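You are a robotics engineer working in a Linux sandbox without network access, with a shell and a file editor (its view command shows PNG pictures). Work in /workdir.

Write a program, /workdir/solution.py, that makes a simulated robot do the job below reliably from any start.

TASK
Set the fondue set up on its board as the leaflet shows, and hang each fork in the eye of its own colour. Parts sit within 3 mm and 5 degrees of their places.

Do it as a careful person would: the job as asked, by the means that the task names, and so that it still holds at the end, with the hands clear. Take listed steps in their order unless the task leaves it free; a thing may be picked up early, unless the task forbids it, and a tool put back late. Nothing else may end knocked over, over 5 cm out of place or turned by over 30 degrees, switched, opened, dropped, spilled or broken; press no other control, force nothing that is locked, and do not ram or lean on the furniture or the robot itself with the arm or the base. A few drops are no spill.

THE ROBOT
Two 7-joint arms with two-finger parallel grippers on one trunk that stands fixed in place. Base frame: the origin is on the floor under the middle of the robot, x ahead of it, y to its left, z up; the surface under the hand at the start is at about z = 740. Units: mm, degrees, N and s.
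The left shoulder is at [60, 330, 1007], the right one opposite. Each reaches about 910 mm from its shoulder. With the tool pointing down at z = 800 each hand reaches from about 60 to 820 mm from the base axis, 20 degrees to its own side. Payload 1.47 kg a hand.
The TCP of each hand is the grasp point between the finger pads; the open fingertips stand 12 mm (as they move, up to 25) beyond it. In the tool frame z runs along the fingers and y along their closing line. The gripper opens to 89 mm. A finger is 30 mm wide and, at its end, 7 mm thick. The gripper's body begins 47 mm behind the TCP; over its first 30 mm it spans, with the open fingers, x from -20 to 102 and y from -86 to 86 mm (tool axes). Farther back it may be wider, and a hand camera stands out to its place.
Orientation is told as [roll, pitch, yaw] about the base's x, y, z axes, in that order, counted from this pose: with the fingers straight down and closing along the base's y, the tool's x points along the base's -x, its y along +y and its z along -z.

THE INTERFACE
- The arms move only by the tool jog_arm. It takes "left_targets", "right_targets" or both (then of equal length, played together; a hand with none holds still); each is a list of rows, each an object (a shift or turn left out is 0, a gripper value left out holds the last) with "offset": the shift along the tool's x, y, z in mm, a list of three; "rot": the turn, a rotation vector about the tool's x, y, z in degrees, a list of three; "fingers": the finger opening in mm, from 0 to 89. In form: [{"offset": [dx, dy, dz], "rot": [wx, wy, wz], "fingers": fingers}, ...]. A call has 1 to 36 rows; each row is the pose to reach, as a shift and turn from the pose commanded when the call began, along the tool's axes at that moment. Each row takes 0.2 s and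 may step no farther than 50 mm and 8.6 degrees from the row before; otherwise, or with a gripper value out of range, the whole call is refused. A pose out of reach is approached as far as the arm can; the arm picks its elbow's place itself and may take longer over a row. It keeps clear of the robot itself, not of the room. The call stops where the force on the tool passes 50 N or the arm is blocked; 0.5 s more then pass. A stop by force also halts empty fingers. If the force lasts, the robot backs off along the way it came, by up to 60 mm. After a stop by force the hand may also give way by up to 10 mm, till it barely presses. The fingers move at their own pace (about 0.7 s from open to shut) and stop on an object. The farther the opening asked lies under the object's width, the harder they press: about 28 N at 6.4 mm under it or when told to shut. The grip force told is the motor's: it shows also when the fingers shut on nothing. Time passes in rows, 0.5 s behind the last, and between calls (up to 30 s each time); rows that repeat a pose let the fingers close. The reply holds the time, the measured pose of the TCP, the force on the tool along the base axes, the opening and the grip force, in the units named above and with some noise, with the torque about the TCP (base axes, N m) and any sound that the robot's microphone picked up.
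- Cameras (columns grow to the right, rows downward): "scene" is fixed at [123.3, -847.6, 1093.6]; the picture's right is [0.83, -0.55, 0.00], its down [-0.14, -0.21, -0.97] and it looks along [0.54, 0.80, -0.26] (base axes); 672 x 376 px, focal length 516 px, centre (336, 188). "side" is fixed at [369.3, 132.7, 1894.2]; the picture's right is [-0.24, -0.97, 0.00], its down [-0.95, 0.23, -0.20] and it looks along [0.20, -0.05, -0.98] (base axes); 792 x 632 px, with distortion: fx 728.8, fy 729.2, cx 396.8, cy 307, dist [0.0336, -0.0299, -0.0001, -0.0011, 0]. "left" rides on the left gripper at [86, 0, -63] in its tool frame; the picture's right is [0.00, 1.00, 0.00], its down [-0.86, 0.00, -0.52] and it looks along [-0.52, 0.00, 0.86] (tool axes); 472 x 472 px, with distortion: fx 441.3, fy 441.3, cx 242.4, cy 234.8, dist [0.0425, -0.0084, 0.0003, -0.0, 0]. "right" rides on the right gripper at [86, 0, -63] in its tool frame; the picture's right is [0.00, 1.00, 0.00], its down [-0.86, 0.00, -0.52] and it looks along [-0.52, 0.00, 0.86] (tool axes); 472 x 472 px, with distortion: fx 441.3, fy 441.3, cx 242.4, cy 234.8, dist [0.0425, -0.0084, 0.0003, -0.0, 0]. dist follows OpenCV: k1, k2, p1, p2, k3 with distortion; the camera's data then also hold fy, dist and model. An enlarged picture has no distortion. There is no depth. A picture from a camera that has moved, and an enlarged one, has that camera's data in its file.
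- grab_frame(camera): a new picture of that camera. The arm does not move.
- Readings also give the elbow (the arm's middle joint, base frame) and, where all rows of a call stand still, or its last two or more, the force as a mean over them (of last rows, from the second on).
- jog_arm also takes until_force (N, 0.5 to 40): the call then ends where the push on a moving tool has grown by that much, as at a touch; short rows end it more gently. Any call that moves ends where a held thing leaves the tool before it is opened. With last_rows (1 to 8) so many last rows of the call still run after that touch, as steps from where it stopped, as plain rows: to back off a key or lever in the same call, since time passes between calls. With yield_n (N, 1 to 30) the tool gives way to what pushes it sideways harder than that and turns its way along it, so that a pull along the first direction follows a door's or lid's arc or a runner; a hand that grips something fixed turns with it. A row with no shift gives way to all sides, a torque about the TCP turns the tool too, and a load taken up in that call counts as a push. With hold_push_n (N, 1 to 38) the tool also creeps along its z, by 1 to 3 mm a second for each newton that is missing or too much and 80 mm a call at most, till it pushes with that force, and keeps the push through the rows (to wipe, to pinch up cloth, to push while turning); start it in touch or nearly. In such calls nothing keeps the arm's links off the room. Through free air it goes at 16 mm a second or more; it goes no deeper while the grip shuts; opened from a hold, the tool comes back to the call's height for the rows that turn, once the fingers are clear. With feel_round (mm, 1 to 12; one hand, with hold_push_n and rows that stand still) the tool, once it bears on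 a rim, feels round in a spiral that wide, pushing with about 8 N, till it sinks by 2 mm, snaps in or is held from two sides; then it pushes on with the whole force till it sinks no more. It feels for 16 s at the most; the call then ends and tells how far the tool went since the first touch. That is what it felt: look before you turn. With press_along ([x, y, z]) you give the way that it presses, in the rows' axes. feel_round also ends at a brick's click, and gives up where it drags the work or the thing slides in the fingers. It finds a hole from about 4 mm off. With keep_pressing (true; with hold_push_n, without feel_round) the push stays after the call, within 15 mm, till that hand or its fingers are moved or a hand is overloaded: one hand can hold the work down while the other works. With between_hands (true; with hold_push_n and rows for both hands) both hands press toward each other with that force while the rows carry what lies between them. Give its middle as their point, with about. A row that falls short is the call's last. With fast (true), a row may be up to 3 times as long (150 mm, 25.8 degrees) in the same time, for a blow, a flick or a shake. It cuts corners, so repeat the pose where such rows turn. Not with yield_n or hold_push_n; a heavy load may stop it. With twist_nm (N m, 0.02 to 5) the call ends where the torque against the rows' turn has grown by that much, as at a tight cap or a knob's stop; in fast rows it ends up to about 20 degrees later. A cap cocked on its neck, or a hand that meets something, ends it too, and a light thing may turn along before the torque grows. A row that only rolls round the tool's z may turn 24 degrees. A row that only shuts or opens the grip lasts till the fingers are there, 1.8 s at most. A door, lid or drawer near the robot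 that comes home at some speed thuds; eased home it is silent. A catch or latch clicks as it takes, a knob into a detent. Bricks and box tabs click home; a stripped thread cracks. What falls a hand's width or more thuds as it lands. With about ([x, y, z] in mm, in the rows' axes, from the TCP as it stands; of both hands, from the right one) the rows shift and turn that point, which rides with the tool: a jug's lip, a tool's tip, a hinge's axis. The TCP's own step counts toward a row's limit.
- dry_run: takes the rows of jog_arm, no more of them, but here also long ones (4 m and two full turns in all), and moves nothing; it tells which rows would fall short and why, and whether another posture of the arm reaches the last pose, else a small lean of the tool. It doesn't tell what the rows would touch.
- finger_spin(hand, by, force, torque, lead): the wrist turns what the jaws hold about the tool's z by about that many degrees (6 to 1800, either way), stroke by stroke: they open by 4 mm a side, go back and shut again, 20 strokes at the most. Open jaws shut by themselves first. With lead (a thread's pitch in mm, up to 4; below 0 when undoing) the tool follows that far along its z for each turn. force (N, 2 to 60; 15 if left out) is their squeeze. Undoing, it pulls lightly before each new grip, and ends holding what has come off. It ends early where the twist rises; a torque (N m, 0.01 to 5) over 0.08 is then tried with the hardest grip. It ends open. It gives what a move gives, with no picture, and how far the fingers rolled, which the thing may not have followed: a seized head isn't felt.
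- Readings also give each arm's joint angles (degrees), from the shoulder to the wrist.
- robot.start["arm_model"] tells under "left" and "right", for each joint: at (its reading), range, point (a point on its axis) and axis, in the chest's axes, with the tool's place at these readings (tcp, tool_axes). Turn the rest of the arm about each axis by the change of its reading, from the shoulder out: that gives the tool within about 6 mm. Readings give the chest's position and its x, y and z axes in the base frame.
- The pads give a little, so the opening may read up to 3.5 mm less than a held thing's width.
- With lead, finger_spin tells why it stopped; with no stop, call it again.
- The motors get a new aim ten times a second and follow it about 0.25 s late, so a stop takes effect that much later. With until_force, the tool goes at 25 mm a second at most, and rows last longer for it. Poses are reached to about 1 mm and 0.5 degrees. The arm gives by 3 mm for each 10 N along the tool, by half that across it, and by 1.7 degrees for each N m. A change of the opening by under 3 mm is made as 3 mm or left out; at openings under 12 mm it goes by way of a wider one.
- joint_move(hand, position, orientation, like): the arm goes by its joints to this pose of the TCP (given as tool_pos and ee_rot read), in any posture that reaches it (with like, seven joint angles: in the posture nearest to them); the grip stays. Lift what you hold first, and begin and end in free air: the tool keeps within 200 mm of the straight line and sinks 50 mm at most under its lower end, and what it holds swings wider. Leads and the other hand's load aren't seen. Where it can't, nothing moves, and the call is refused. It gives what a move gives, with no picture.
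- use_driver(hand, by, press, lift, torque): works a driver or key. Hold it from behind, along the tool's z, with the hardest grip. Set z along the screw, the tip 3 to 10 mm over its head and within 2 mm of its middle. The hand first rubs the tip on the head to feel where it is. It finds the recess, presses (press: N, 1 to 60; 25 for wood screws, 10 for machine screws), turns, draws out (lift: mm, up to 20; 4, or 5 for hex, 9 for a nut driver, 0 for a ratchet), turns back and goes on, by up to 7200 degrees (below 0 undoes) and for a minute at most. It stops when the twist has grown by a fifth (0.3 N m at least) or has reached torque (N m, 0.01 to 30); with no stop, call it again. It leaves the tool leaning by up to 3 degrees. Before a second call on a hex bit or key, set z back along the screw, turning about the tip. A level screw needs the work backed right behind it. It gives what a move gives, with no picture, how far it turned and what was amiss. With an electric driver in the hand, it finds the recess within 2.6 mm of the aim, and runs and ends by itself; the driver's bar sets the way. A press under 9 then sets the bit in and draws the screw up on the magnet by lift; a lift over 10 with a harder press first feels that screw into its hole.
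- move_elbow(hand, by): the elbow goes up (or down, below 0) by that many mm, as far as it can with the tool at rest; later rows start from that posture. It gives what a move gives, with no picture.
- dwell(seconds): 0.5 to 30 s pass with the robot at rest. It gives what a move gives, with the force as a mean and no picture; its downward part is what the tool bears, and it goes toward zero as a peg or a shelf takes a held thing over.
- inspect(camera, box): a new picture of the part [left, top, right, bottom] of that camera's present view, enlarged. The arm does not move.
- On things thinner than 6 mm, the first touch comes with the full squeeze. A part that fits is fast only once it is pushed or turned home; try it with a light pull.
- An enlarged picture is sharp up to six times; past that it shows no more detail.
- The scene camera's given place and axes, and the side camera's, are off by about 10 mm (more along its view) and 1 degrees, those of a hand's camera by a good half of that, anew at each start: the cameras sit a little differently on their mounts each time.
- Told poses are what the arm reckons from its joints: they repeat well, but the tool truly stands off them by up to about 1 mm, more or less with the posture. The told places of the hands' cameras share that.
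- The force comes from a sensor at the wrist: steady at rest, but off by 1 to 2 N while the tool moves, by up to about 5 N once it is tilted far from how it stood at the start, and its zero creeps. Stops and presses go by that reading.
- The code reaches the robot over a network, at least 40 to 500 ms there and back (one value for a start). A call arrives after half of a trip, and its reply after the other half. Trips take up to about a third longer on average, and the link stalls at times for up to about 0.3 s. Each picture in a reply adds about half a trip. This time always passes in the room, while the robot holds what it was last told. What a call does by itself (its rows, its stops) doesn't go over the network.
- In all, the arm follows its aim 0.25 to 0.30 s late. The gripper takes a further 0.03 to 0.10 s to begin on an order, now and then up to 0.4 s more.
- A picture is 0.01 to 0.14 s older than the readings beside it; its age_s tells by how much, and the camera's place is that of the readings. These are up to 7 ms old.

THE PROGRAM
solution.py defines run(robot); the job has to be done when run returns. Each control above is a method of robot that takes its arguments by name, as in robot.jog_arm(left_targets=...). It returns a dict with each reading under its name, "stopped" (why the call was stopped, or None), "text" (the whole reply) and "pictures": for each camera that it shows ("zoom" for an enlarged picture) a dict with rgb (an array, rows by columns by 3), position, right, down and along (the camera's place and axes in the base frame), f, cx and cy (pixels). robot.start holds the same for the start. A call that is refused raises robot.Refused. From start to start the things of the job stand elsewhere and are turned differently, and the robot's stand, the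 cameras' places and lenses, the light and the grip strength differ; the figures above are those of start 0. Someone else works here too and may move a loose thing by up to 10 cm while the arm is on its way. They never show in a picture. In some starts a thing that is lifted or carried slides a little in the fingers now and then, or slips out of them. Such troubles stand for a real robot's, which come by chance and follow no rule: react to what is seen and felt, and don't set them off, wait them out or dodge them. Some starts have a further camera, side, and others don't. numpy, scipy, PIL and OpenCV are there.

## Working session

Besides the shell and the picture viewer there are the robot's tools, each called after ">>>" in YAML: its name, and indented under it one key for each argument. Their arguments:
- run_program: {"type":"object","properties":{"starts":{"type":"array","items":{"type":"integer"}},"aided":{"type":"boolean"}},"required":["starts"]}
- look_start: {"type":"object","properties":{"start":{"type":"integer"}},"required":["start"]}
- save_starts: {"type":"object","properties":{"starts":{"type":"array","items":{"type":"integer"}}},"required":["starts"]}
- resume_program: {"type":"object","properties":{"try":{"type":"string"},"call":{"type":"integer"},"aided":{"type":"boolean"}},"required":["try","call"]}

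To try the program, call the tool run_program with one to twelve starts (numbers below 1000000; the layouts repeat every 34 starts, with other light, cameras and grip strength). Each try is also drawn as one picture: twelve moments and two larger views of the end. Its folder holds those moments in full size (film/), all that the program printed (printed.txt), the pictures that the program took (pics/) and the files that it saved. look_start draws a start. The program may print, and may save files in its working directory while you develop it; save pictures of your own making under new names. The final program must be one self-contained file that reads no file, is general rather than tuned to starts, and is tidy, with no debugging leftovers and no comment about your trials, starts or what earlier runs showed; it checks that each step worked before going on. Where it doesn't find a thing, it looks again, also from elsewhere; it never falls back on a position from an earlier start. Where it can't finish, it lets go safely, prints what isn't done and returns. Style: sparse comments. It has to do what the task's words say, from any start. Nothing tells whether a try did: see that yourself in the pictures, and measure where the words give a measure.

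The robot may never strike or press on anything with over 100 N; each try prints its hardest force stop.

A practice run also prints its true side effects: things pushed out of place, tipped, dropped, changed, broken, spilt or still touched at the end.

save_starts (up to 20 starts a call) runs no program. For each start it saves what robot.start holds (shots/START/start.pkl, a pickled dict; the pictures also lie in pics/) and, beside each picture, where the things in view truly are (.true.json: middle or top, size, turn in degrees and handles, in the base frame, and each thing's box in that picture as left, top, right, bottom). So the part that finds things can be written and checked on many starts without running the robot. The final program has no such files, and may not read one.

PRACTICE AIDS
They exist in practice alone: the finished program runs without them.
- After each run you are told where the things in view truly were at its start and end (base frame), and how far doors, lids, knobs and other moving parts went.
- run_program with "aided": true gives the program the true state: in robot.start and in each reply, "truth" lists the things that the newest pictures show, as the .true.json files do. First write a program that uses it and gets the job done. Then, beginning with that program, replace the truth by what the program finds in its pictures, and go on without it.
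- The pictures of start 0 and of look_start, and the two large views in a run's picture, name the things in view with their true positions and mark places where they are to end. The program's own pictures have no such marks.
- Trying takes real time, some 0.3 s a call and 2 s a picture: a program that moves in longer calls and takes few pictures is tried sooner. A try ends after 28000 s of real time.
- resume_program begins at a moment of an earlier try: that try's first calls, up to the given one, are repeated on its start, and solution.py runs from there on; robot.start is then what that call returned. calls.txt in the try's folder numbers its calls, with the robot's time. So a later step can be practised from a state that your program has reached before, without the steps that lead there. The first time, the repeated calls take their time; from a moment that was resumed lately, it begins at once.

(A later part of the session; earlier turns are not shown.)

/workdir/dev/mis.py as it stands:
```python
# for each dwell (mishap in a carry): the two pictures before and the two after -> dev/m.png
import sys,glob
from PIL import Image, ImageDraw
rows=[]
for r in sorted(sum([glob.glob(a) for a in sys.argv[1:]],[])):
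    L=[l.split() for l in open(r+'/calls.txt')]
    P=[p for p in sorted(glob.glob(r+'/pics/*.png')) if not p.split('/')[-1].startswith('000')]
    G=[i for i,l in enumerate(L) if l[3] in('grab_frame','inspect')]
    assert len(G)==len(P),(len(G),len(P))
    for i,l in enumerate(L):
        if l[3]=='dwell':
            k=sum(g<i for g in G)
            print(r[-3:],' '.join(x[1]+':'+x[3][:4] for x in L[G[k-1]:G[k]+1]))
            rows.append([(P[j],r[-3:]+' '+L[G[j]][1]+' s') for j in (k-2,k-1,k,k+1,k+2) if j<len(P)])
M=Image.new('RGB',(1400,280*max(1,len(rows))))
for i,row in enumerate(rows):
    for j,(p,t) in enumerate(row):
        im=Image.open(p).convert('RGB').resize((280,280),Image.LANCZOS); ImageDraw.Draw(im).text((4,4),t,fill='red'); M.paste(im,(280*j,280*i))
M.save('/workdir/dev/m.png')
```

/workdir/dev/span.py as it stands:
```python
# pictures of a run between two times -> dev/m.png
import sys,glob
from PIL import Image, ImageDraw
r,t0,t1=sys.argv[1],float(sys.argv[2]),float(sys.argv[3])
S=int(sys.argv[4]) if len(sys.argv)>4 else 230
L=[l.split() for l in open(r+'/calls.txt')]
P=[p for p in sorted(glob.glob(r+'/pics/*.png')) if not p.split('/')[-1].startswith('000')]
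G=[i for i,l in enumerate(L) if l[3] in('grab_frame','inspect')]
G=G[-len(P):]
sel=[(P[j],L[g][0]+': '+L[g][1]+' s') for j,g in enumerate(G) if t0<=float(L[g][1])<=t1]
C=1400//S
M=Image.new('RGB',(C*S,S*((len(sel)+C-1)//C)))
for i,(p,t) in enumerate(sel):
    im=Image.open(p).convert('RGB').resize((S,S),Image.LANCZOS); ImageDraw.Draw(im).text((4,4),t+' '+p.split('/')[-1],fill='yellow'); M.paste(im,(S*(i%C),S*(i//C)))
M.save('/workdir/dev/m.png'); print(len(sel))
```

```bash
cd /workdir && sed -n 420,803p src/f_job.py
```

```text
    def pick_keys(self, thing, grip):
        tool = thing.pose @ grip.pose
        return [thing.kind.viewpoint(thing.pose, tool), tool @ shift(z=-LOOK_BACK), tool]

    def leave_keys(self, thing, goal, tool):
        return [tool, tool @ shift(z=-45), thing.kind.viewpoint(goal, tool)]

    def usable(self, thing, grips):
        """(cost, hand, grip) for the grips that keep the fingers off the table; what has failed costs more."""
        def dread(hand, tool):
            return sum(5 * (other is hand) + 20 * likeness(tool, failed) for other, failed in thing.misses)

        return [(grip.cost + 3 * (hand in self.parked) + dread(hand, thing.pose @ grip.pose), hand, grip)
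                for hand in self.hands for grip in grips if grip.clears(thing.pose)]

    def plan_direct(self, thing):
        if not lies(thing.pose):
            return self.plan_carry(thing, self.board @ thing.place, thing.kind.period, thing.kind.grips)
        return self.plan_lift(thing) if thing.kind.rod else None

    def plan_carry(self, thing, goal, period, grips):
        """One of the grips, and a way to the goal; this may be turned about the vertical by whole periods."""
        kind, start, obstacles, options = thing.kind, thing.pose, self.obstacles(but=thing), []
        attitudes = between(start, turn("z", yaw_of(start) - yaw_of(goal)) @ goal, np.minimum(np.arange(9) / 4, 1))
        hang, sweep = max(map(kind.depth, attitudes)), max(kind.sweep, lies(start) * np.abs(kind.extent).max())
        ends = start[:3, 3] + (0, 0, 50 - hang), goal[:3, 3] + (0, 0, min(kind.engage, 25) + 35 - hang)
        points = carry_way(*ends, sweep, obstacles, self.brink)

        @cache
        def way(spin, lift):
            return np.array([frame(point + (0, 0, hang + lift), (turn("z", spin * i / 8) @ attitude)[:3, :3])
                             for i, (point, attitude) in enumerate(zip(points, attitudes))])

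        for cost, hand, grip in self.usable(thing, grips):
            tool, natural = start @ grip.pose, hand.bearing(goal) - hand.bearing(start)
            swing = abs(wrap(yaw_of(tool) + 180 - hand.bearing(tool)))
            if (swing > 100 and lean_of(tool) < 165 and lean_of(start) < 5) or not grip.clears(goal):
                continue
            first, pick = wrap(yaw_of(goal) - yaw_of(start), period) if period else natural, self.pick_keys(thing, grip)
            for spin in [first + n * (period or 30) for n in range(-2, 3) if abs(first + n * period) < 280]:
                end = at_height(way(spin, 0)[-1], goal[2, 3])
                leave, bother = self.leave_keys(thing, end, end @ grip.pose), 0.04 * swing + 0.03 * abs(spin - natural)
                options += [(cost + bother + 0.3 * lift, hand, (grip, way(spin, lift), end),
                             [*pick, *way(spin, lift) @ grip.pose, *leave]) for lift in (0, 80)]
        return choose(options, [2, 3, 2] + [2] * 8 + [2, 2, 2], grips[0].opening, obstacles)

    def plan_lift(self, thing):
        """A grip on a lying rod, for a hand that can also stand it in its place."""
        grips, options = thing.kind.rod.end_grips, []
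        for (cost, hand, grip), outwards in itertools.product(self.usable(thing, grips), (0, -70, 90)):
            raised = shift(*spot(hand.bearing(thing.pose), outwards), 170) @ thing.pose
            way = [shift(z=50) @ thing.pose, raised]
            keys = self.pick_keys(thing, grip) + [pose @ grip.pose for pose in way]
            risk = max(0, self.brink + 90 - raised[0, 3]) / 5 + abs(outwards) / 40
            options.append((cost + risk, hand, (grip, way, None), keys))
        while options:
            plan = choose(options, [2, 3, 2, 4], grips[0].opening, self.obstacles(but=thing))
            if plan is None or self.plan_stand(plan.hand, thing, plan.choice[0]):
                return plan
            options = [option for option in options if option[1] is not plan.hand]
        return None

    def plan_stand(self, hand, thing, grip):
        """A side from which to bring the thing, upright, over its place."""
        place, obstacles, options = self.board @ thing.place, self.obstacles(but=thing), []
        for swing in range(-105, 106, 15):
            goal = standing(*place[:3, 3], hand.bearing(place) + swing + 180)
            above = shift(z=thing.kind.engage + 10) @ goal
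            before = above @ shift(120, 0, 30)
            tips = segment(*[apply(pose, [(0, 0, thing.kind.extent[0])])[0] for pose in (before, above)], 20)
            if room_gaps(tips, 0, obstacles).min() > 8:
                keys = [before @ grip.pose, above @ grip.pose] + self.leave_keys(thing, goal, goal @ grip.pose)
                options.append((0.1 * abs(swing), hand, None, keys))
        return choose(options, [3, 5, 2, 2], grip.opening, obstacles)

    def free_spots(self, thing, lean, near):
        """Some poses on the table, with this lean, that are clear of everything; the handiest come first."""
        kind, obstacles, spots = thing.kind, self.obstacles(but=thing), []
        for x, y in itertools.product(range(400, 700, 30), range(-540, 541, 30)):
            goal = shift(x, y, TABLE + kind.depth(turn("y", lean))) @ turn("y", -lean)
            free = room_gaps(kind.axis(goal, 8) * (1, 1, 0), kind.sweep, obstacles).min()
            if free > (40 if lean else 25) and x > self.brink + 100:
                spots.append((np.hypot(x - 530, abs(y) - 330) + 0.3 * offset(goal, near), goal))
        return [goal for _, goal in sorted(spots, key=lambda entry: entry[0])[:32:4]]

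    def plan_stopover(self, thing):
        """A way to a spot from which the thing can go on. A tipped part is righted as far as a hand can turn it."""
        kind, start, lean = thing.kind, thing.pose, lean_of(thing.pose)
        families, stages = [kind.grips], [(0, 0, 0)]
        if kind.rod and (kind.hangs or lean > 8):
            families = kind.lying_grips
            stages = [(90, 360, roll) for roll in ((0, 45, -45, 90, -90) if lean < 70 else (0,))]
        elif lies(start):
            families = kind.lying_grips
            stages = [(to, 90, 0) for to in (0, 20, 40, 90) if 45 < lean - to < 112] + [(lean, 360, 0)]
        for to, period, roll in stages:
            thing.pose = start @ turn("z", roll)
            for goal in self.free_spots(thing, to, start):
                plans = [self.plan_carry(thing, goal, period, grips) for grips in families]
                plan = max(filter(None, plans), key=lambda plan: plan.score, default=None)
                if plan and ((to and not kind.rod) or self.plan_direct(replace(thing, pose=plan.choice[2], misses=[]))):
                    return plan
        thing.pose = start
        return None

    def pick(self, plan, thing):
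        """Takes the thing; gives its pose in the tool's frame."""
        hand, grip, planned = plan.hand, plan.choice[0], thing.pose
        self.go(plan)
        hand.width = grip.width
        hand.fingers(grip.opening)
        for step, span in enumerate((12, 5)):
            hand.move(self.pick_keys(thing, grip)[step])
            self.confirm(hand.look(), thing, span)
        if offset(thing.pose, planned) > 9:
            raise Setback("it has been moved")
        tool = thing.pose @ grip.pose
        hand.move(tool @ shift(z=-42))
        if hand.feel(tool, 5, 4) and apart(hand.pose, tool)[0] > 6:
            raise Setback(f"the fingers met something {apart(hand.pose, tool)[0]:.0f} mm short of it")
        hand.fingers(0)
        if not hand.holds:
            raise Setback(f"the fingers closed to {hand.gap:.0f} mm")
        held = inverse(hand.pose) @ thing.pose
        return shift(y=inverse(grip.pose)[1, 3] - held[1, 3]) @ held

    def carry(self, hand, kind, held, way):
        """The ring goes in short stretches: once it tips between the pads, it would sweep the table."""
        for stretch in np.split(way, (1, 2, 4, 6) if kind.shape is RING else ()):
            hand.move(*stretch @ inverse(held), pace=25)
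            if not hand.holds:
                raise Setback("it has slipped")
            if kind.shape is RING and trails(hand.look(), kind, held):
                self.withdraw(hand)
                raise Setback("it has tipped between the pads")

    def measure_held(self, view, kind, held):
        """Where the held thing is; it may have slid between the pads."""
        shape, pads = kind.shape.bare, view.tool @ shift(z=16)
        span, spread = (2, 1.5, 2, 0, 0, 0), np.array([1, 1, 1, 0.4, 1.2, 0.4])
        if kind.period:  # pinched at its rim, it droops and swings
            span, spread = (0, 0, 2, 4, 0, 6), np.array([0.5, 1, 1, 2.5, 1.2, 3])
        firm = track(view, shape, view.tool @ held, span, spread, pads, lever=50).pose
        spread = np.maximum(spread, (3, 0, 3, 0, 3, 0))
        slid = track(view, shape, firm, (13, 0, 13, 0, 14, 0), spread, pads, lever=50).pose
        merit, doubt = partial(view.evidence, shape, par=0.1), 0.07 * len(view.outline(shape, firm)[0])
        if kind.rod:
            slid = swung(view, kind, slid, merit)
        behind = [(Backdrop(view.facing(self.scene(), self.board, 2)[0]), self.board)]
        return slid if merit(slid, behind) > merit(firm, behind) + doubt else firm

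    def measure_fork(self, view, kind, held, board):
        """The handle's end shows where a held fork is, but only an enlarged picture of the rest how it leans."""
        pads, spread = view.tool @ shift(z=16), (3, 1, 3, 0.4, 1, 0.4)
        squared = held @ turn("z", yaw_of(inverse(held)))  # two flats of the handle lie on the pads
        pose = track(view, FORK_END, view.tool @ squared, (13, 0, 13, 0, 0, 0), spread, pads).pose
        ends = view.project(kind.axis(pose, 2))
        half = np.ptp(ends, axis=0).max() / 2 + 52
        middle = np.clip(ends.mean(0) - (0, 8), half, view.size - half)
        close = view.hand.look(np.r_[middle - half, middle + half].astype(int).tolist())
        pose = track(close, FORK_END, pose, (1, 0.5, 1, 0, 0, 0), spread, pads).pose
        ray = unit(kind.axis(pose, 2)[1] - close.camera[:3, 3])
        merit = partial(close.evidence, FORK_BODY, others=[(EYE_RIMS, board)], step=0.35, par=0.1)
        fits = [swung(close, kind, shift(*depth * ray) @ pose, merit) for depth in range(-9, 10, 3)]
        pose = max(fits, key=lambda fit: close.evidence(kind.shape, fit, [(EYE_RIMS, board)]) + merit(fit))
        needed = np.clip(0.3 * len(close.outline(FORK_BODY, pose)[0]), 10, 28)
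        if merit(pose, others=()) < needed or judge(close, FORK_END, pose).edges < 0.45:
            raise Setback("it cannot be made out between the pads")
        return close, pose

    def sight(self, hand, thing, held, board=None):
        """Measures the held thing, in the tool's frame, and the board with one look."""
        kind, view = thing.kind, hand.look()
        if kind.hangs:
            close, pose = self.measure_fork(view, kind, held, self.board if board is None else board)
        else:
            close, pose = view, self.measure_held(view, kind, held)
        seen = inverse(view.tool) @ pose
        others = [(kind.shape, pose)]
        if board is None:
            return seen, self.measure_board(view, others)
        span, spread = level(BOARD, 2 * kind.hangs, 0), level(BOARD, 0.5, 0.1)
        return seen, track(close, BOARD_EDGES, board, span, spread, close.middle, others + self.placed(board)).pose

    def witness(self, hand, thing, held):
        """Measures the held thing against the board with the other hand's camera, which sees all of it."""
        kind, pose, arm = thing.kind, hand.pose @ held, [(Balls(hand.balls()), np.eye(4))]
        looks, others = kind.shape.bare, arm + [(self.scene(), self.board)]
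        marks = apply(pose, np.vstack([points for _, points in looks.paint]))
        options = [(cost + 80 * hidden(marks, tool @ CAMERA, others).mean(), other, tool)
                   for cost, other, tool in self.viewpoints(kind.middle(pose), 330, [hand.other], 0, 58)]
        thing.pose = pose
        try:
            view = self.view_from(options)
        finally:
            self.park(hand.other)
            thing.pose = None
        seen = judge(view, looks, locate([view], looks, pose, kind.centre, 0, others), others)
        if seen.edges < 0.65 or seen.share < 0.4:
            raise OutOfReach("the other hand has no view of it")
        board = self.measure_board(view, arm + [(looks, seen.pose)])
        return inverse(hand.pose) @ self.board @ inverse(board) @ seen.pose, self.board

    def lower(self, hand, kind, tool):
        """Goes down until the thing bears, and past a catch; gives how far above the tool's pose it ends."""
        for force in (kind.weight + 3, kind.weight + 8):
            stages = [(kind.engage - 25, 1.5), (8, 5)] * (kind.engage > 40) + [(-5 - force, 1.5)]
            if not any(hand.feel(shift(z=height) @ tool, force, pace)
                       for height, pace in stages if tool[2, 3] + height < hand.aim[2, 3]):
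                self.board_in_doubt = True
                raise Setback("nothing bears it in its place")
            if not hand.holds:
                raise Setback("it slipped out")
            high = hand.pose[2, 3] - tool[2, 3]
            if not 2.2 < high < min(kind.engage + 1, 100):
                break
        return high

    def deliver(self, hand, thing, held):
        """Brings the held thing from above its place into it; gives its pose."""
        kind = thing.kind
        snug = min(max(kind.engage / 2, kind.engage - 7), 15)
        held, board = self.sight(hand, thing, held)
        for attempt in range(3):
            for again in (True, False):
                goal = turned_like(self.weighed(board, kind) @ thing.place, hand.pose @ held, kind.period)
                hand.move(shift(z=kind.engage + 10) @ goal @ inverse(held), pace=25)
                if again:
                    held, board = self.sight(hand, thing, held, board)
                    hand.aim = hand.pose
                if again and kind.shape is POT:
                    with suppress(OutOfReach):
                        held, board = self.witness(hand, thing, held)
            miss = goal @ shift(*spot(120 * attempt, min(attempt, 1)))
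            if self.lower(hand, kind, miss @ inverse(held)) <= snug:
                return goal
            hand.move(at_height(hand.aim, (goal @ inverse(held))[2, 3] + kind.engage + 10), pace=15)
        self.board_in_doubt = True
        raise Setback("it does not go in")

    def let_go(self, hand, thing, pose):
        hand.fingers(hand.width + 10)
        hand.move(*self.leave_keys(thing, pose, hand.aim)[1:])

    def transfer(self, thing):
        """One try at bringing a loose thing into its place, or to a spot from which that can be done."""
        kind, direct = thing.kind, self.plan_direct(thing)
        detour = self.plan_stopover(thing) if direct is None or len(thing.misses) % 4 == 3 else None
        plan = detour or direct
        if plan is None:
            raise DeadEnd("no hand can take it to its place")
        hand, (grip, way, end), planned = plan.hand, plan.choice, thing.pose
        thing.misses.append((hand, planned @ grip.pose))
        held = self.pick(plan, thing)
        origin, thing.pose, lifted = thing.pose, None, None
        way = np.array([origin @ inverse(planned) @ way[0], *way[1:]])
        try:
            self.carry(hand, kind, held, way)
            if detour:
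                self.set_down(hand, thing, end, held)
                thing.misses.clear()
                return self.find(thing, [end])
            if lies(origin):
                lifted = Plan(hand, None, hand.posture)
                self.go(self.plan_stand(hand, thing, grip), kind.balls(held))
            goal = self.deliver(hand, thing, held)
        except Setback:
            self.slat_in_doubt = self.slat is not None
            hand.call("dwell", seconds=1)
            if hand.holds:
                self.take_back(hand, thing, held, way, lifted)
                self.set_down(hand, thing, origin, held)
            elif hand.pinches:
                self.find_room(hand, thing, held)
            raise
        self.let_go(hand, thing, goal)
        thing.misses.pop()
        thing.placings += 1
        if kind.shape is POT or not self.verify(hand.look(), thing, goal):
            self.find(thing, [goal])

    def take_back(self, hand, thing, held, way, lifted):
        """Retraces the way of the held thing; lifted is where a rod was before it was stood up."""
        pose, clear = hand.aim @ held, self.board @ thing.place @ shift(z=thing.kind.engage + 30)
        if offset(pose, clear) < 20 and pose[2, 3] < clear[2, 3]:
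            hand.move(at_height(pose, clear[2, 3]) @ inverse(held), pace=25)
        if lifted:
            self.go(lifted, thing.kind.balls(held))
        nearest = length((way - hand.aim @ held)[:, :3, 3]).argmin()
        hand.move(*way[nearest::-1] @ inverse(held), pace=25)

    def find_room(self, hand, thing, held):
        """Takes a thing that has swung between the pads over a free spot. A ring on edge is leaned right side up."""
        lean = turn("x", -50 * np.sign(held[1, 3]) * (thing.kind.shape is RING))
        tools = [(0.5 * i, goal @ shift(z=30) @ pointing(bearing, 0) @ lean @ shift(z=-thing.kind.sweep))
                 for i, goal in enumerate(self.free_spots(thing, 0, hand.pose)) for bearing in range(-180, 180, 30)]
        options = [(cost, hand, shift(z=90) @ tool, [shift(z=90) @ tool, shift(z=-25) @ tool]) for cost, tool in tools]
        plan = choose(options, [3], hand.gap + 11, self.obstacles())
        self.go(plan, np.array([(0, 0, thing.kind.sweep, thing.kind.sweep)]))
        hand.move(plan.choice, pace=25)

    def set_down(self, hand, thing, pose, held):
        tool = pose @ inverse(held)
        hand.move(shift(z=35) @ tool, pace=25)
        hand.feel(shift(z=-14 - thing.kind.weight) @ tool, thing.kind.weight + 3)
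        self.let_go(hand, thing, pose)

    def withdraw(self, hand):
        """Puts down whatever the fingers are shut on, and rises into free air."""
        if hand.busy:
            if hand.pinches:
                hand.feel(at_height(hand.aim, TABLE + 25), 6, 5)
            hand.fingers(hand.gap + 11)
        for back in (0, 50):
            with suppress(Setback):
                pose = hand.aim @ shift(z=-back)
                return hand.move(pose, at_height(pose, max(pose[2, 3], TABLE + 250)), pace=25)

    def fit(self, thing):
        """Brings the thing into its place, with several tries; gives what is amiss, or None."""
        hints, trouble, patience = [], None, 16
        while patience > 0:
            patience -= 1
            try:
                if self.board_in_doubt:
                    self.refind_board(thing)
                if self.pose_of(thing) is None:
                    self.find(thing, hints)
                if thing.sits is None:
                    hints, trouble = [thing.pose], "it sits badly"
                    self.transfer(thing)
                if thing.sits is not None:
                    return None
            except Setback as setback:
                trouble, thing.pose = setback, None
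                patience -= 3 * isinstance(setback, DeadEnd)
                for hand in set(self.hands) - self.parked:
                    hints = [hand.pose] + hints[-1:]
                    self.withdraw(hand)
        return trouble

    def put_slat_back(self):
        """A part that slips may knock the ring's slat aside; tells whether it ends where it was laid out."""
        grips = [Grip(0.35 * tilt, pinch(bearing, tilt, 2, 11, 38), 38, 56) for bearing in (0, 180) for tilt in (0, 20)]
        slat = Thing("slat", Kind(SLAT, 63, (0, 12), 12, 0, grips, []), inverse(self.board) @ self.slat, looks=SLAT)
        next(thing for thing in self.things if thing.kind.shape is RING).holder = []
        for distance in (340, 440) * 4:
            try:
                slat.pose = self.find_slat([self.view_of(self.slat[:3, 3], distance)], self.slat, 182)
                if offset(slat.pose, self.slat) < 35 and abs(wrap(yaw_of(slat.pose) - yaw_of(self.slat), 180)) < 20:
                    return True
                plan = self.plan_carry(slat, self.slat, 180, grips)
                if plan:
                    held, (_, way, end) = self.pick(plan, slat), plan.choice
                    self.carry(plan.hand, slat.kind, held, way)
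                    self.set_down(plan.hand, slat, end, held)
            except Setback:
                for hand in set(self.hands) - self.parked:
                    self.withdraw(hand)
        return False

    def work(self):
        self.survey()
        for thing in self.things:
            trouble = self.fit(thing)
            if trouble:
                print(f"The {thing.name} is not in place: {trouble}")
                if not thing.kind.hangs:
                    break
        if self.slat_in_doubt and not self.put_slat_back():
            print("The ring's slat could not be put back.")


def run(robot):
    job = Job(robot)
    try:
        job.work()
    except Setback as setback:
        print("Stopped:", setback)
    for hand in sorted(job.hands, key=lambda hand: hand in job.parked):
        with suppress(Setback):
            job.park(hand)
    undone = [thing.name for thing in job.things if thing.sits is None] if job.things else ["everything"]
    print("Not done: " + ", ".join(undone) if undone else "The fondue set is up.")
```

```bash
cd /workdir && cat src/e_things.py
```

```text
# ---------------------------------------------------------------- grips and things

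LYING = turn("y", -90)


@dataclass(eq=False)
class Grip:
    cost: float
    pose: np.ndarray  # of the tool, in the thing's frame
    width: float  # between the pads
    opening: float  # that clears the thing

    def clears(self, pose):
        """Whether the fingers are above the table when the thing has this pose."""
        tips = [(x, 0, fingertip(self.width)) for x in (15, -15)]
        return apply(pose @ self.pose, tips)[:, 2].min() > TABLE + 0.6


def pinch(bearing, tilt, low, top, width):
    """The tool's pose across a part's z axis; the pads bear on it between the heights low and top."""
    angle = np.radians(tilt)
    back = np.clip(0.4 * (top - low) / np.tan(max(angle, 0.01)), 7, 15 * np.cos(angle))
    return turn("z", bearing) @ shift(-back, 0, low) @ pointing(0, tilt) @ shift(15, 0, -fingertip(width))


def round_grips(low, top, width, opening, tilts):
    return [Grip(0.35 * tilt, pinch(bearing, tilt, low, top, width), width, opening)
            for bearing in range(-180, 180, 15) for tilt in tilts]


def ring_grips():
    depths = [(0, -9, 0), (4, -9, 12), (9, -9, 24), (8, 0.8, 0)]
    return [Grip(cost, turn("z", lug + angle) @ shift(46.2) @ pinch(bearing, tilt, low, 7, 15), 14.5, 27)
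            for lug in (90, 210, 330) for angle in (45, 60, 75) for bearing in (90, -90) for cost, low, tilt in depths]


def pot_grips():
    """Grips on the rim. They cost more where the camera looks away from the pot, and on the side of the fork tree."""
    rim = shift(63.5, 0, 68) @ turn("y", 10)
    return [Grip(0.45 * abs(tilt - 12) + 0.03 * abs(angle) + 8 * (angle * bearing > 7200) + 7 * (angle < -30),
                 turn("z", 180 + angle) @ rim @ pinch(bearing, tilt, -24 - tilt / 5, 0, 6), 7.5, 26)
            for angle in range(-135, 136, 15) for bearing in (90, -90) for tilt in (0, 15, 30)]


def end_grips(height, width, opening, depths, tilts):
    """Grips on a rod that lies with its x axis up; the camera looks along it, past its upper end."""
    return [Grip(abs(tilt - tilts[0]) + 2 * (depths[0] - depth),
                 shift(-depth, 0, height) @ pointing(180, tilt) @ shift(-15, 0, -fingertip(width)), width, opening)
            for tilt in tilts for depth in depths]


def cross_grips(heights, width, opening, depths):
    """Grips from above on a lying rod."""
    return [Grip(0.3 * tilt + 3 * i + 2 * (depths[0] - depth),
                 shift(z=height) @ inverse(LYING) @ pinch(bearing, tilt, -depth, 6, width), width, opening)
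            for i, height in enumerate(heights) for depth in depths for bearing in (0, 180) for tilt in (0, 15, 30, 45)]


def lengthwise_grips():
    """Grips on the two ends of a lying leg, for when it has rolled against something or out of easy reach."""
    rises = [(tilt, back, back * np.tan(np.radians(tilt))) for tilt in (0, 8, 14, 20, 28, 38, 50, 58)
             for back in range(0, 28, 3) if back < 30 * np.cos(np.radians(tilt)) - 1]
    return [Grip(6 + 0.1 * tilt + 0.6 * rise ** 2 + 0.3 * abs(back - 15) * (tilt < 10) + 8 * (back == 0),
                 shift(z=40) @ inverse(LYING) @ turn("z", side) @ shift(-back, 0, -5) @ pointing(0, tilt)
                 @ shift(15, 0, -fingertip(80)), 80, 89)
            for side in (90, -90) for tilt, back, rise in rises if rise < 6.2]


def waist_grips(height, width):
    """Grips on a round part that lies over; they close on its level diameter, about which it is then righted."""
    return [Grip(0.4 * abs(aside) + 1.5 * (8 - depth),
                 shift(z=height) @ pointing(bearing, tilt) @ shift(aside, 0, depth - fingertip(width)),
                 width, width + 16)
            for bearing in (0, 180) for tilt in range(-180, 180, 10) for depth in (8, 4) for aside in (0, 9, -9)]


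def rests(shape, height=0.0, pose=np.eye(4)):
    """(pose at x = y = 0, looks) on the table and on the board."""
    return [(shift(z=TABLE + height) @ pose, shape), (shift(z=TABLE + BOARD_TOP + height) @ pose, shape.bare)]


def tipped_rests(shape, colour, radius, centre, heights):
    """The rests of a round part that lies over, from its centre's height at each lean. Its sides mirror the table."""
    found = []
    for lean, height in heights.items():
        pose = turn("y", -lean) @ shift(z=-centre)
        inner, outer = (apply(inverse(pose), discs(0, r, count=12)) for r in (0.5 * radius, 1.3 * radius + 8))
        paint = [("not table", inner), (colour, inner), ("table", outer)]
        found += rests(replace(shape, paint=paint, reach=radius * (lean < 180), contrast=0.62), height, pose)
    return found


@dataclass
class Rod:
    """What more there is to a long thing, which is stood up in the hand if it lies."""

    tail: Shape  # tells one end from the other
    end_grips: list


@dataclass(eq=False)
class Kind:
    shape: Shape
    radius: float
    extent: tuple  # along its z axis
    centre: float  # the height on its axis about which it is sought
    engage: float  # how deep it goes into its place
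    grips: list  # while it stands
    rests: list  # the ways in which it may lie; the first is how it is laid out
    lying_grips: list = ()  # families of grips in which it can be moved while it lies over
    weight: float = 0.5
    period: float = 0.0  # the turn that brings it into the same place again; 0 if any will do
    sure: float = 0.67  # edges that agree as well as this are its own
    rod: Rod = None

    @property
    def hangs(self):
        return self.extent[0] < 0

    @property
    def sweep(self):
        return 126 if self.shape is POT else self.radius

    def depth(self, pose):
        """How far it reaches below its origin."""
        return self.radius * np.sin(np.radians(lean_of(pose))) - min(np.multiply(self.extent, pose[2, 2]))

    def unrolled(self, pose):
        """The pose in the turn about its own axis that the grips reckon with, if that turn does not show."""
        if self.period or lean_of(pose) < 8:
            return pose
        return unrolled(pose) if lean_of(pose) < 172 else pose @ turn("z", yaw_of(pose))

    def middle(self, pose):
        return apply(pose, [(30 * (self.shape is POT), 0, self.centre)])[0]

    def viewpoint(self, pose, tool):
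        view = viewpoint(self.middle(pose), tool, 200 + self.sweep * 0.8)
        return at_height(view, max(view[2, 3], TABLE + 170, tool[2, 3] + 60))

    def axis(self, pose, count):
        return apply(pose, np.outer(np.linspace(*self.extent, count), (0, 0, 1)))

    def balls(self, pose):
        return np.c_[self.axis(pose, 7), np.full(7, self.radius + 8)]

    def prisms(self, pose, lower=0.0):
        a, b = self.axis(pose, 2)
        top = max(a[2], b[2]) + self.radius * np.sin(np.radians(lean_of(pose))) - lower
        prisms = [rod(a, b, self.radius, top)]
        if self.shape is POT:
            prisms.append(rod(*apply(pose, [(75, 0, 58), (115, 0, 58)]), 12, top + lower))
        return prisms


@dataclass(eq=False)
class Thing:
    name: str
    kind: Kind
    place: np.ndarray  # in the board's frame
    pose: np.ndarray = None  # while it is loose and in sight
    looks: Shape = None  # as it lies there
    sits: np.ndarray = None  # in the board's frame, once it is in place
    holder: list = field(default_factory=list)
    misses: list = field(default_factory=list)  # (hand, pose of its grip) of the tries that came to nothing
    placings: int = 0

    def fits(self, pose, board):
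        distance, angle = apart(turned_like(board @ self.place, pose, self.kind.period), pose)
        return distance < 2.6 and angle < (2.5 if self.placings < 3 else 4)

    def settle(self, pose, board):
        """Records that it sits in its place, if this pose is near enough to that."""
        if self.fits(pose, board):
            self.sits = inverse(board) @ pose
        return self.sits is not None


def fondue_set(board):
    """The things in the leaflet's order; of like things, the far ones come first."""
    def far_first(at):
        return -apply(board, [(*at, 0)])[0, :2] @ (1, 0.5)

    def stove(z, yaw=0):
        return standing(STOVE_X, 0, z, yaw)

    def fork(shape):
        ends = end_grips(29.5, 12.5, 22, (10.8, 8, 5.3, 4), (60, 64, 56, 68, 52))
        grips = [replace(grip, pose=turn("z", yaw) @ grip.pose) for yaw in range(0, 360, 15) for grip in ends[::4]]
        shaft = [replace(grip, cost=grip.cost + 15) for grip in cross_grips((-60, -85, -110), 3.6, 14, (5.3, 4))]
        return Kind(shape, 6.5, (-150, 35), 0, 115, grips, rests(shape, RACK, LYING)[:1] + rests(shape, 6.5, LYING),
                    [cross_grips((-15, -28, 5, 22), 12.5, 22, (8, 5.3, 4)), shaft], sure=0.6, rod=Rod(SHAFT, ends))

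    bowl = Kind(BOWL, 29, (0, 26), 18, 6, round_grips(9, 25, 57.5, 74, (0, 12, 24, 36)),
                rests(BOWL) + tipped_rests(BOWL, "wood", 29, 18, {90: 29, 180: 8}), [waist_grips(13, 57.5)])
    tin = Kind(TIN, 23.5, (0, 32), 22, 23, round_grips(24.5, 31.5, 46.5, 62, (0, 10, 20, 30)),
               rests(TIN) + tipped_rests(TIN, "not wood", 23.5, 22, {90: 23.5, 180: 10}), [waist_grips(16, 46.5)])
    cover = Kind(COVER, 29, (0, 14), 10, 10, round_grips(2.5, 13, 57.5, 74, (0, 12, 24, 33)),
                 rests(COVER) + tipped_rests(COVER, "wood", 29, 10, {90: 29, 180: 4}), [waist_grips(5.5, 57.5)])
    snuffer = Kind(SNUFFER, 19, (0, 24), 11, 6, round_grips(12, 23, 15.5, 32, (0, 12, 24, 36, 46)),
                   rests(SNUFFER) + tipped_rests(SNUFFER, "not wood", 19, 11, {129: 13.1, 180: 13}),
                   [waist_grips(7.5, 37.5)])
    leg = Kind(LEG, 6, (0, 80), 35, 18, round_grips(46, 70, 11.5, 28, (12, 24, 36, 48, 57)),
               rests(LEG_IN_BLOCK, 5)[:1] + rests(LEG_LYING, 6, LYING @ shift(z=-35)) + rests(LEG),
               [cross_grips((35, 20, 55), 11.5, 28, (4.8, 3.5)), lengthwise_grips()],
               sure=0.48, rod=Rod(PIN, end_grips(62, 11.5, 28, (4.8, 3.5), (52, 48, 56, 60, 44))))
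    ring = Kind(RING, 74, (0, 8), 6, 10, ring_grips(), rests(RING, 12)[:1] + rests(RING), weight=1, period=120)
    pot = Kind(POT, 66, (0, 69), 48, 10, pot_grips(), rests(POT), weight=4.5, period=360)
    guard = Kind(GUARD, 68, (0, 26), 18, 10, round_grips(13.5, 25, 78.5, 89, (0, 10, 20, 30)), rests(GUARD), weight=1)
    forks = {colour: fork(fork_shape(colour)) for colour in EYES}
    return [Thing("burner bowl", bowl, stove(20)), Thing("fuel tin", tin, stove(24)),
            Thing("burner cover", cover, stove(46)), Thing("snuffer", snuffer, stove(54)),
            *[Thing(f"leg {i + 1}", leg, shift(*at, 20)) for i, at in enumerate(sorted(SOCKETS, key=far_first))],
            Thing("stove ring", ring, stove(90)), Thing("pot", pot, stove(90, -90)),
            Thing("splash guard", guard, stove(149)),
            *[Thing(f"{colour} fork", forks[colour], shift(*EYES[colour], EYE_TOP + 35))
              for colour in sorted(EYES, key=lambda colour: far_first(EYES[colour]))]]
```

```bash
cd /workdir && sed -i "s|P=\[p for p in sorted(glob.glob(r+'/pics/\*.png'))|P=[p for p in sorted(glob.glob(r+'/pics/*.png'),key=lambda p:int(p.split('/')[-1].split('_')[0]))|" dev/span.py dev/mis.py && python dev/span.py runs/044_start638 855 1060 280
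```

```text
26
```

View /workdir/dev/m.png

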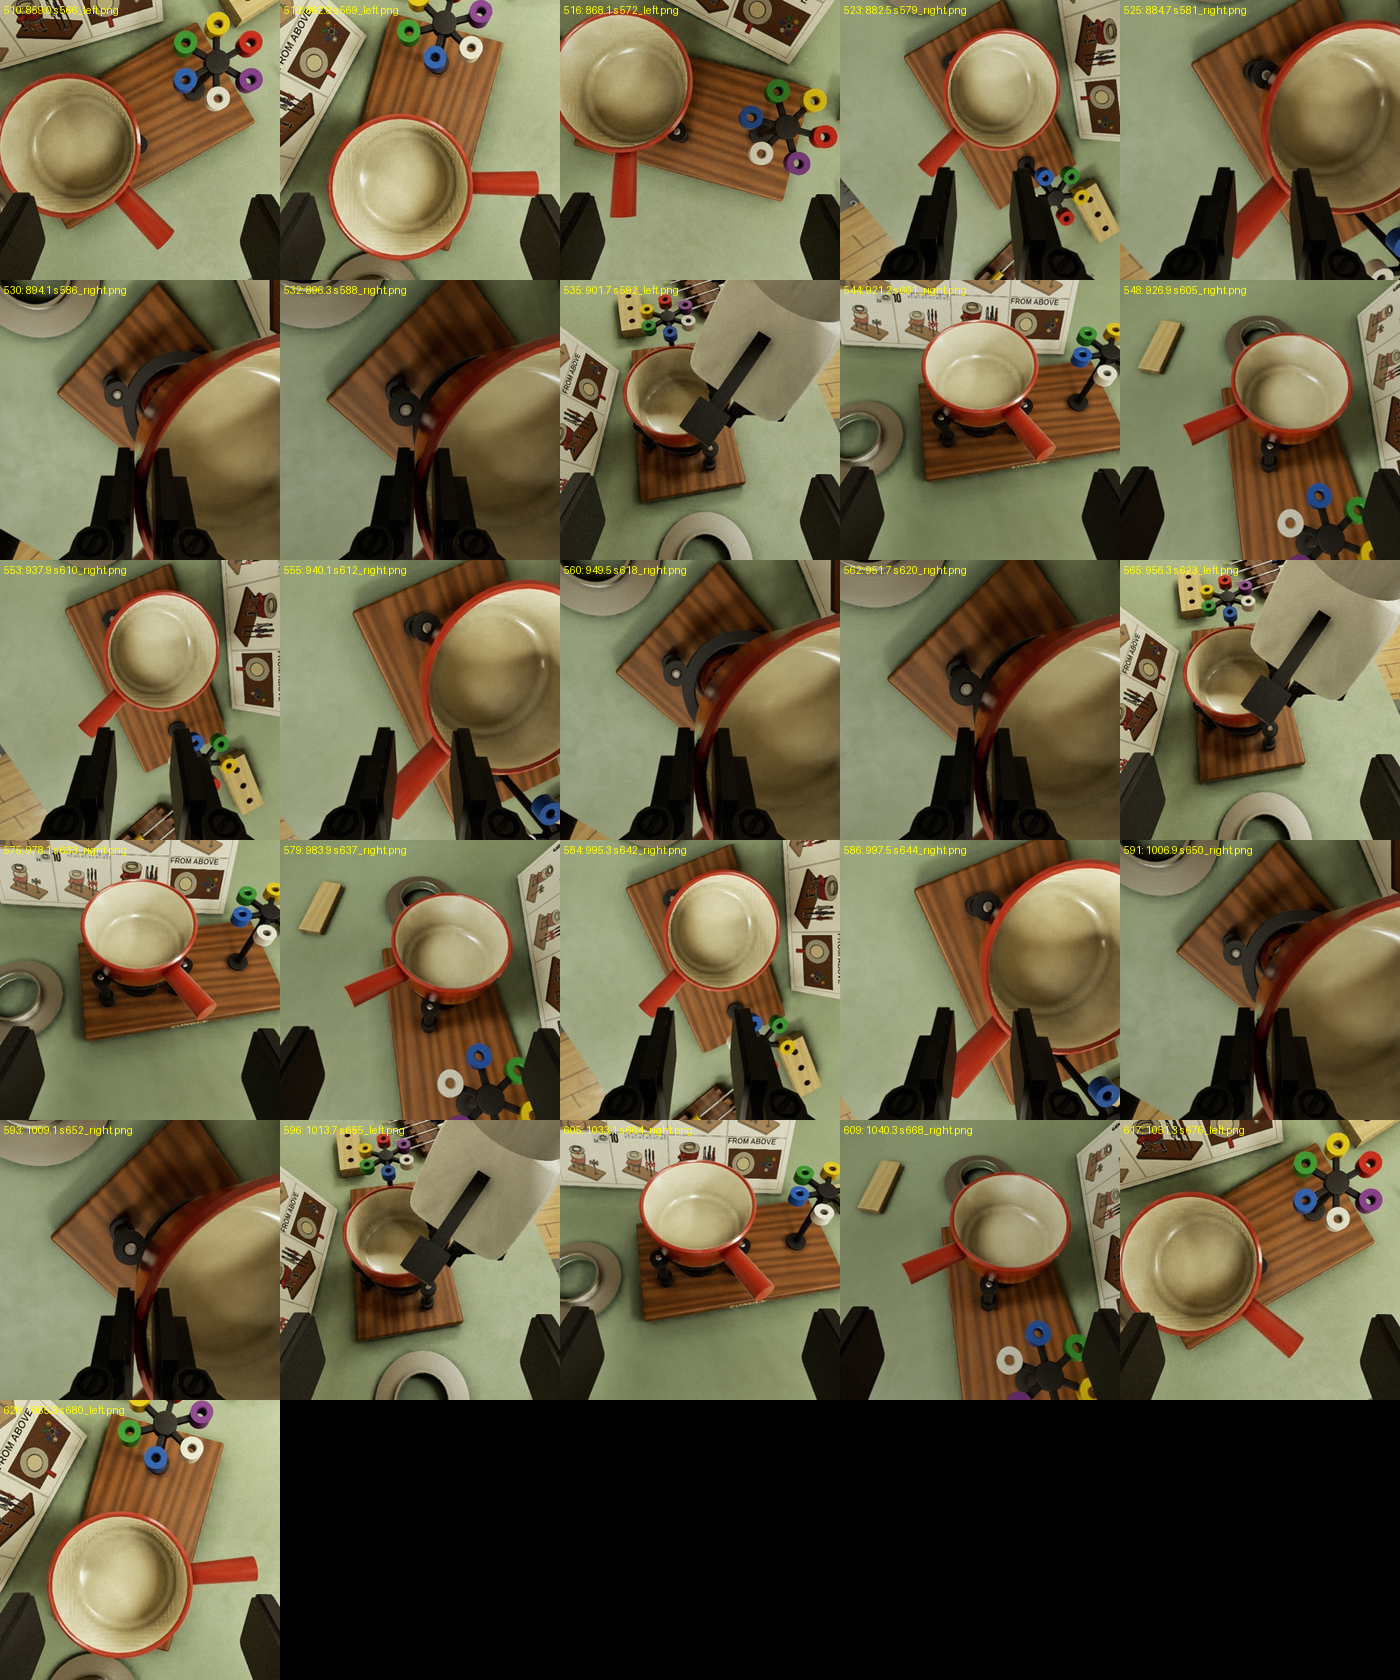

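```bash
cd /workdir && python dev/span.py runs/044_start638 770 850 350
```

```text
8
```

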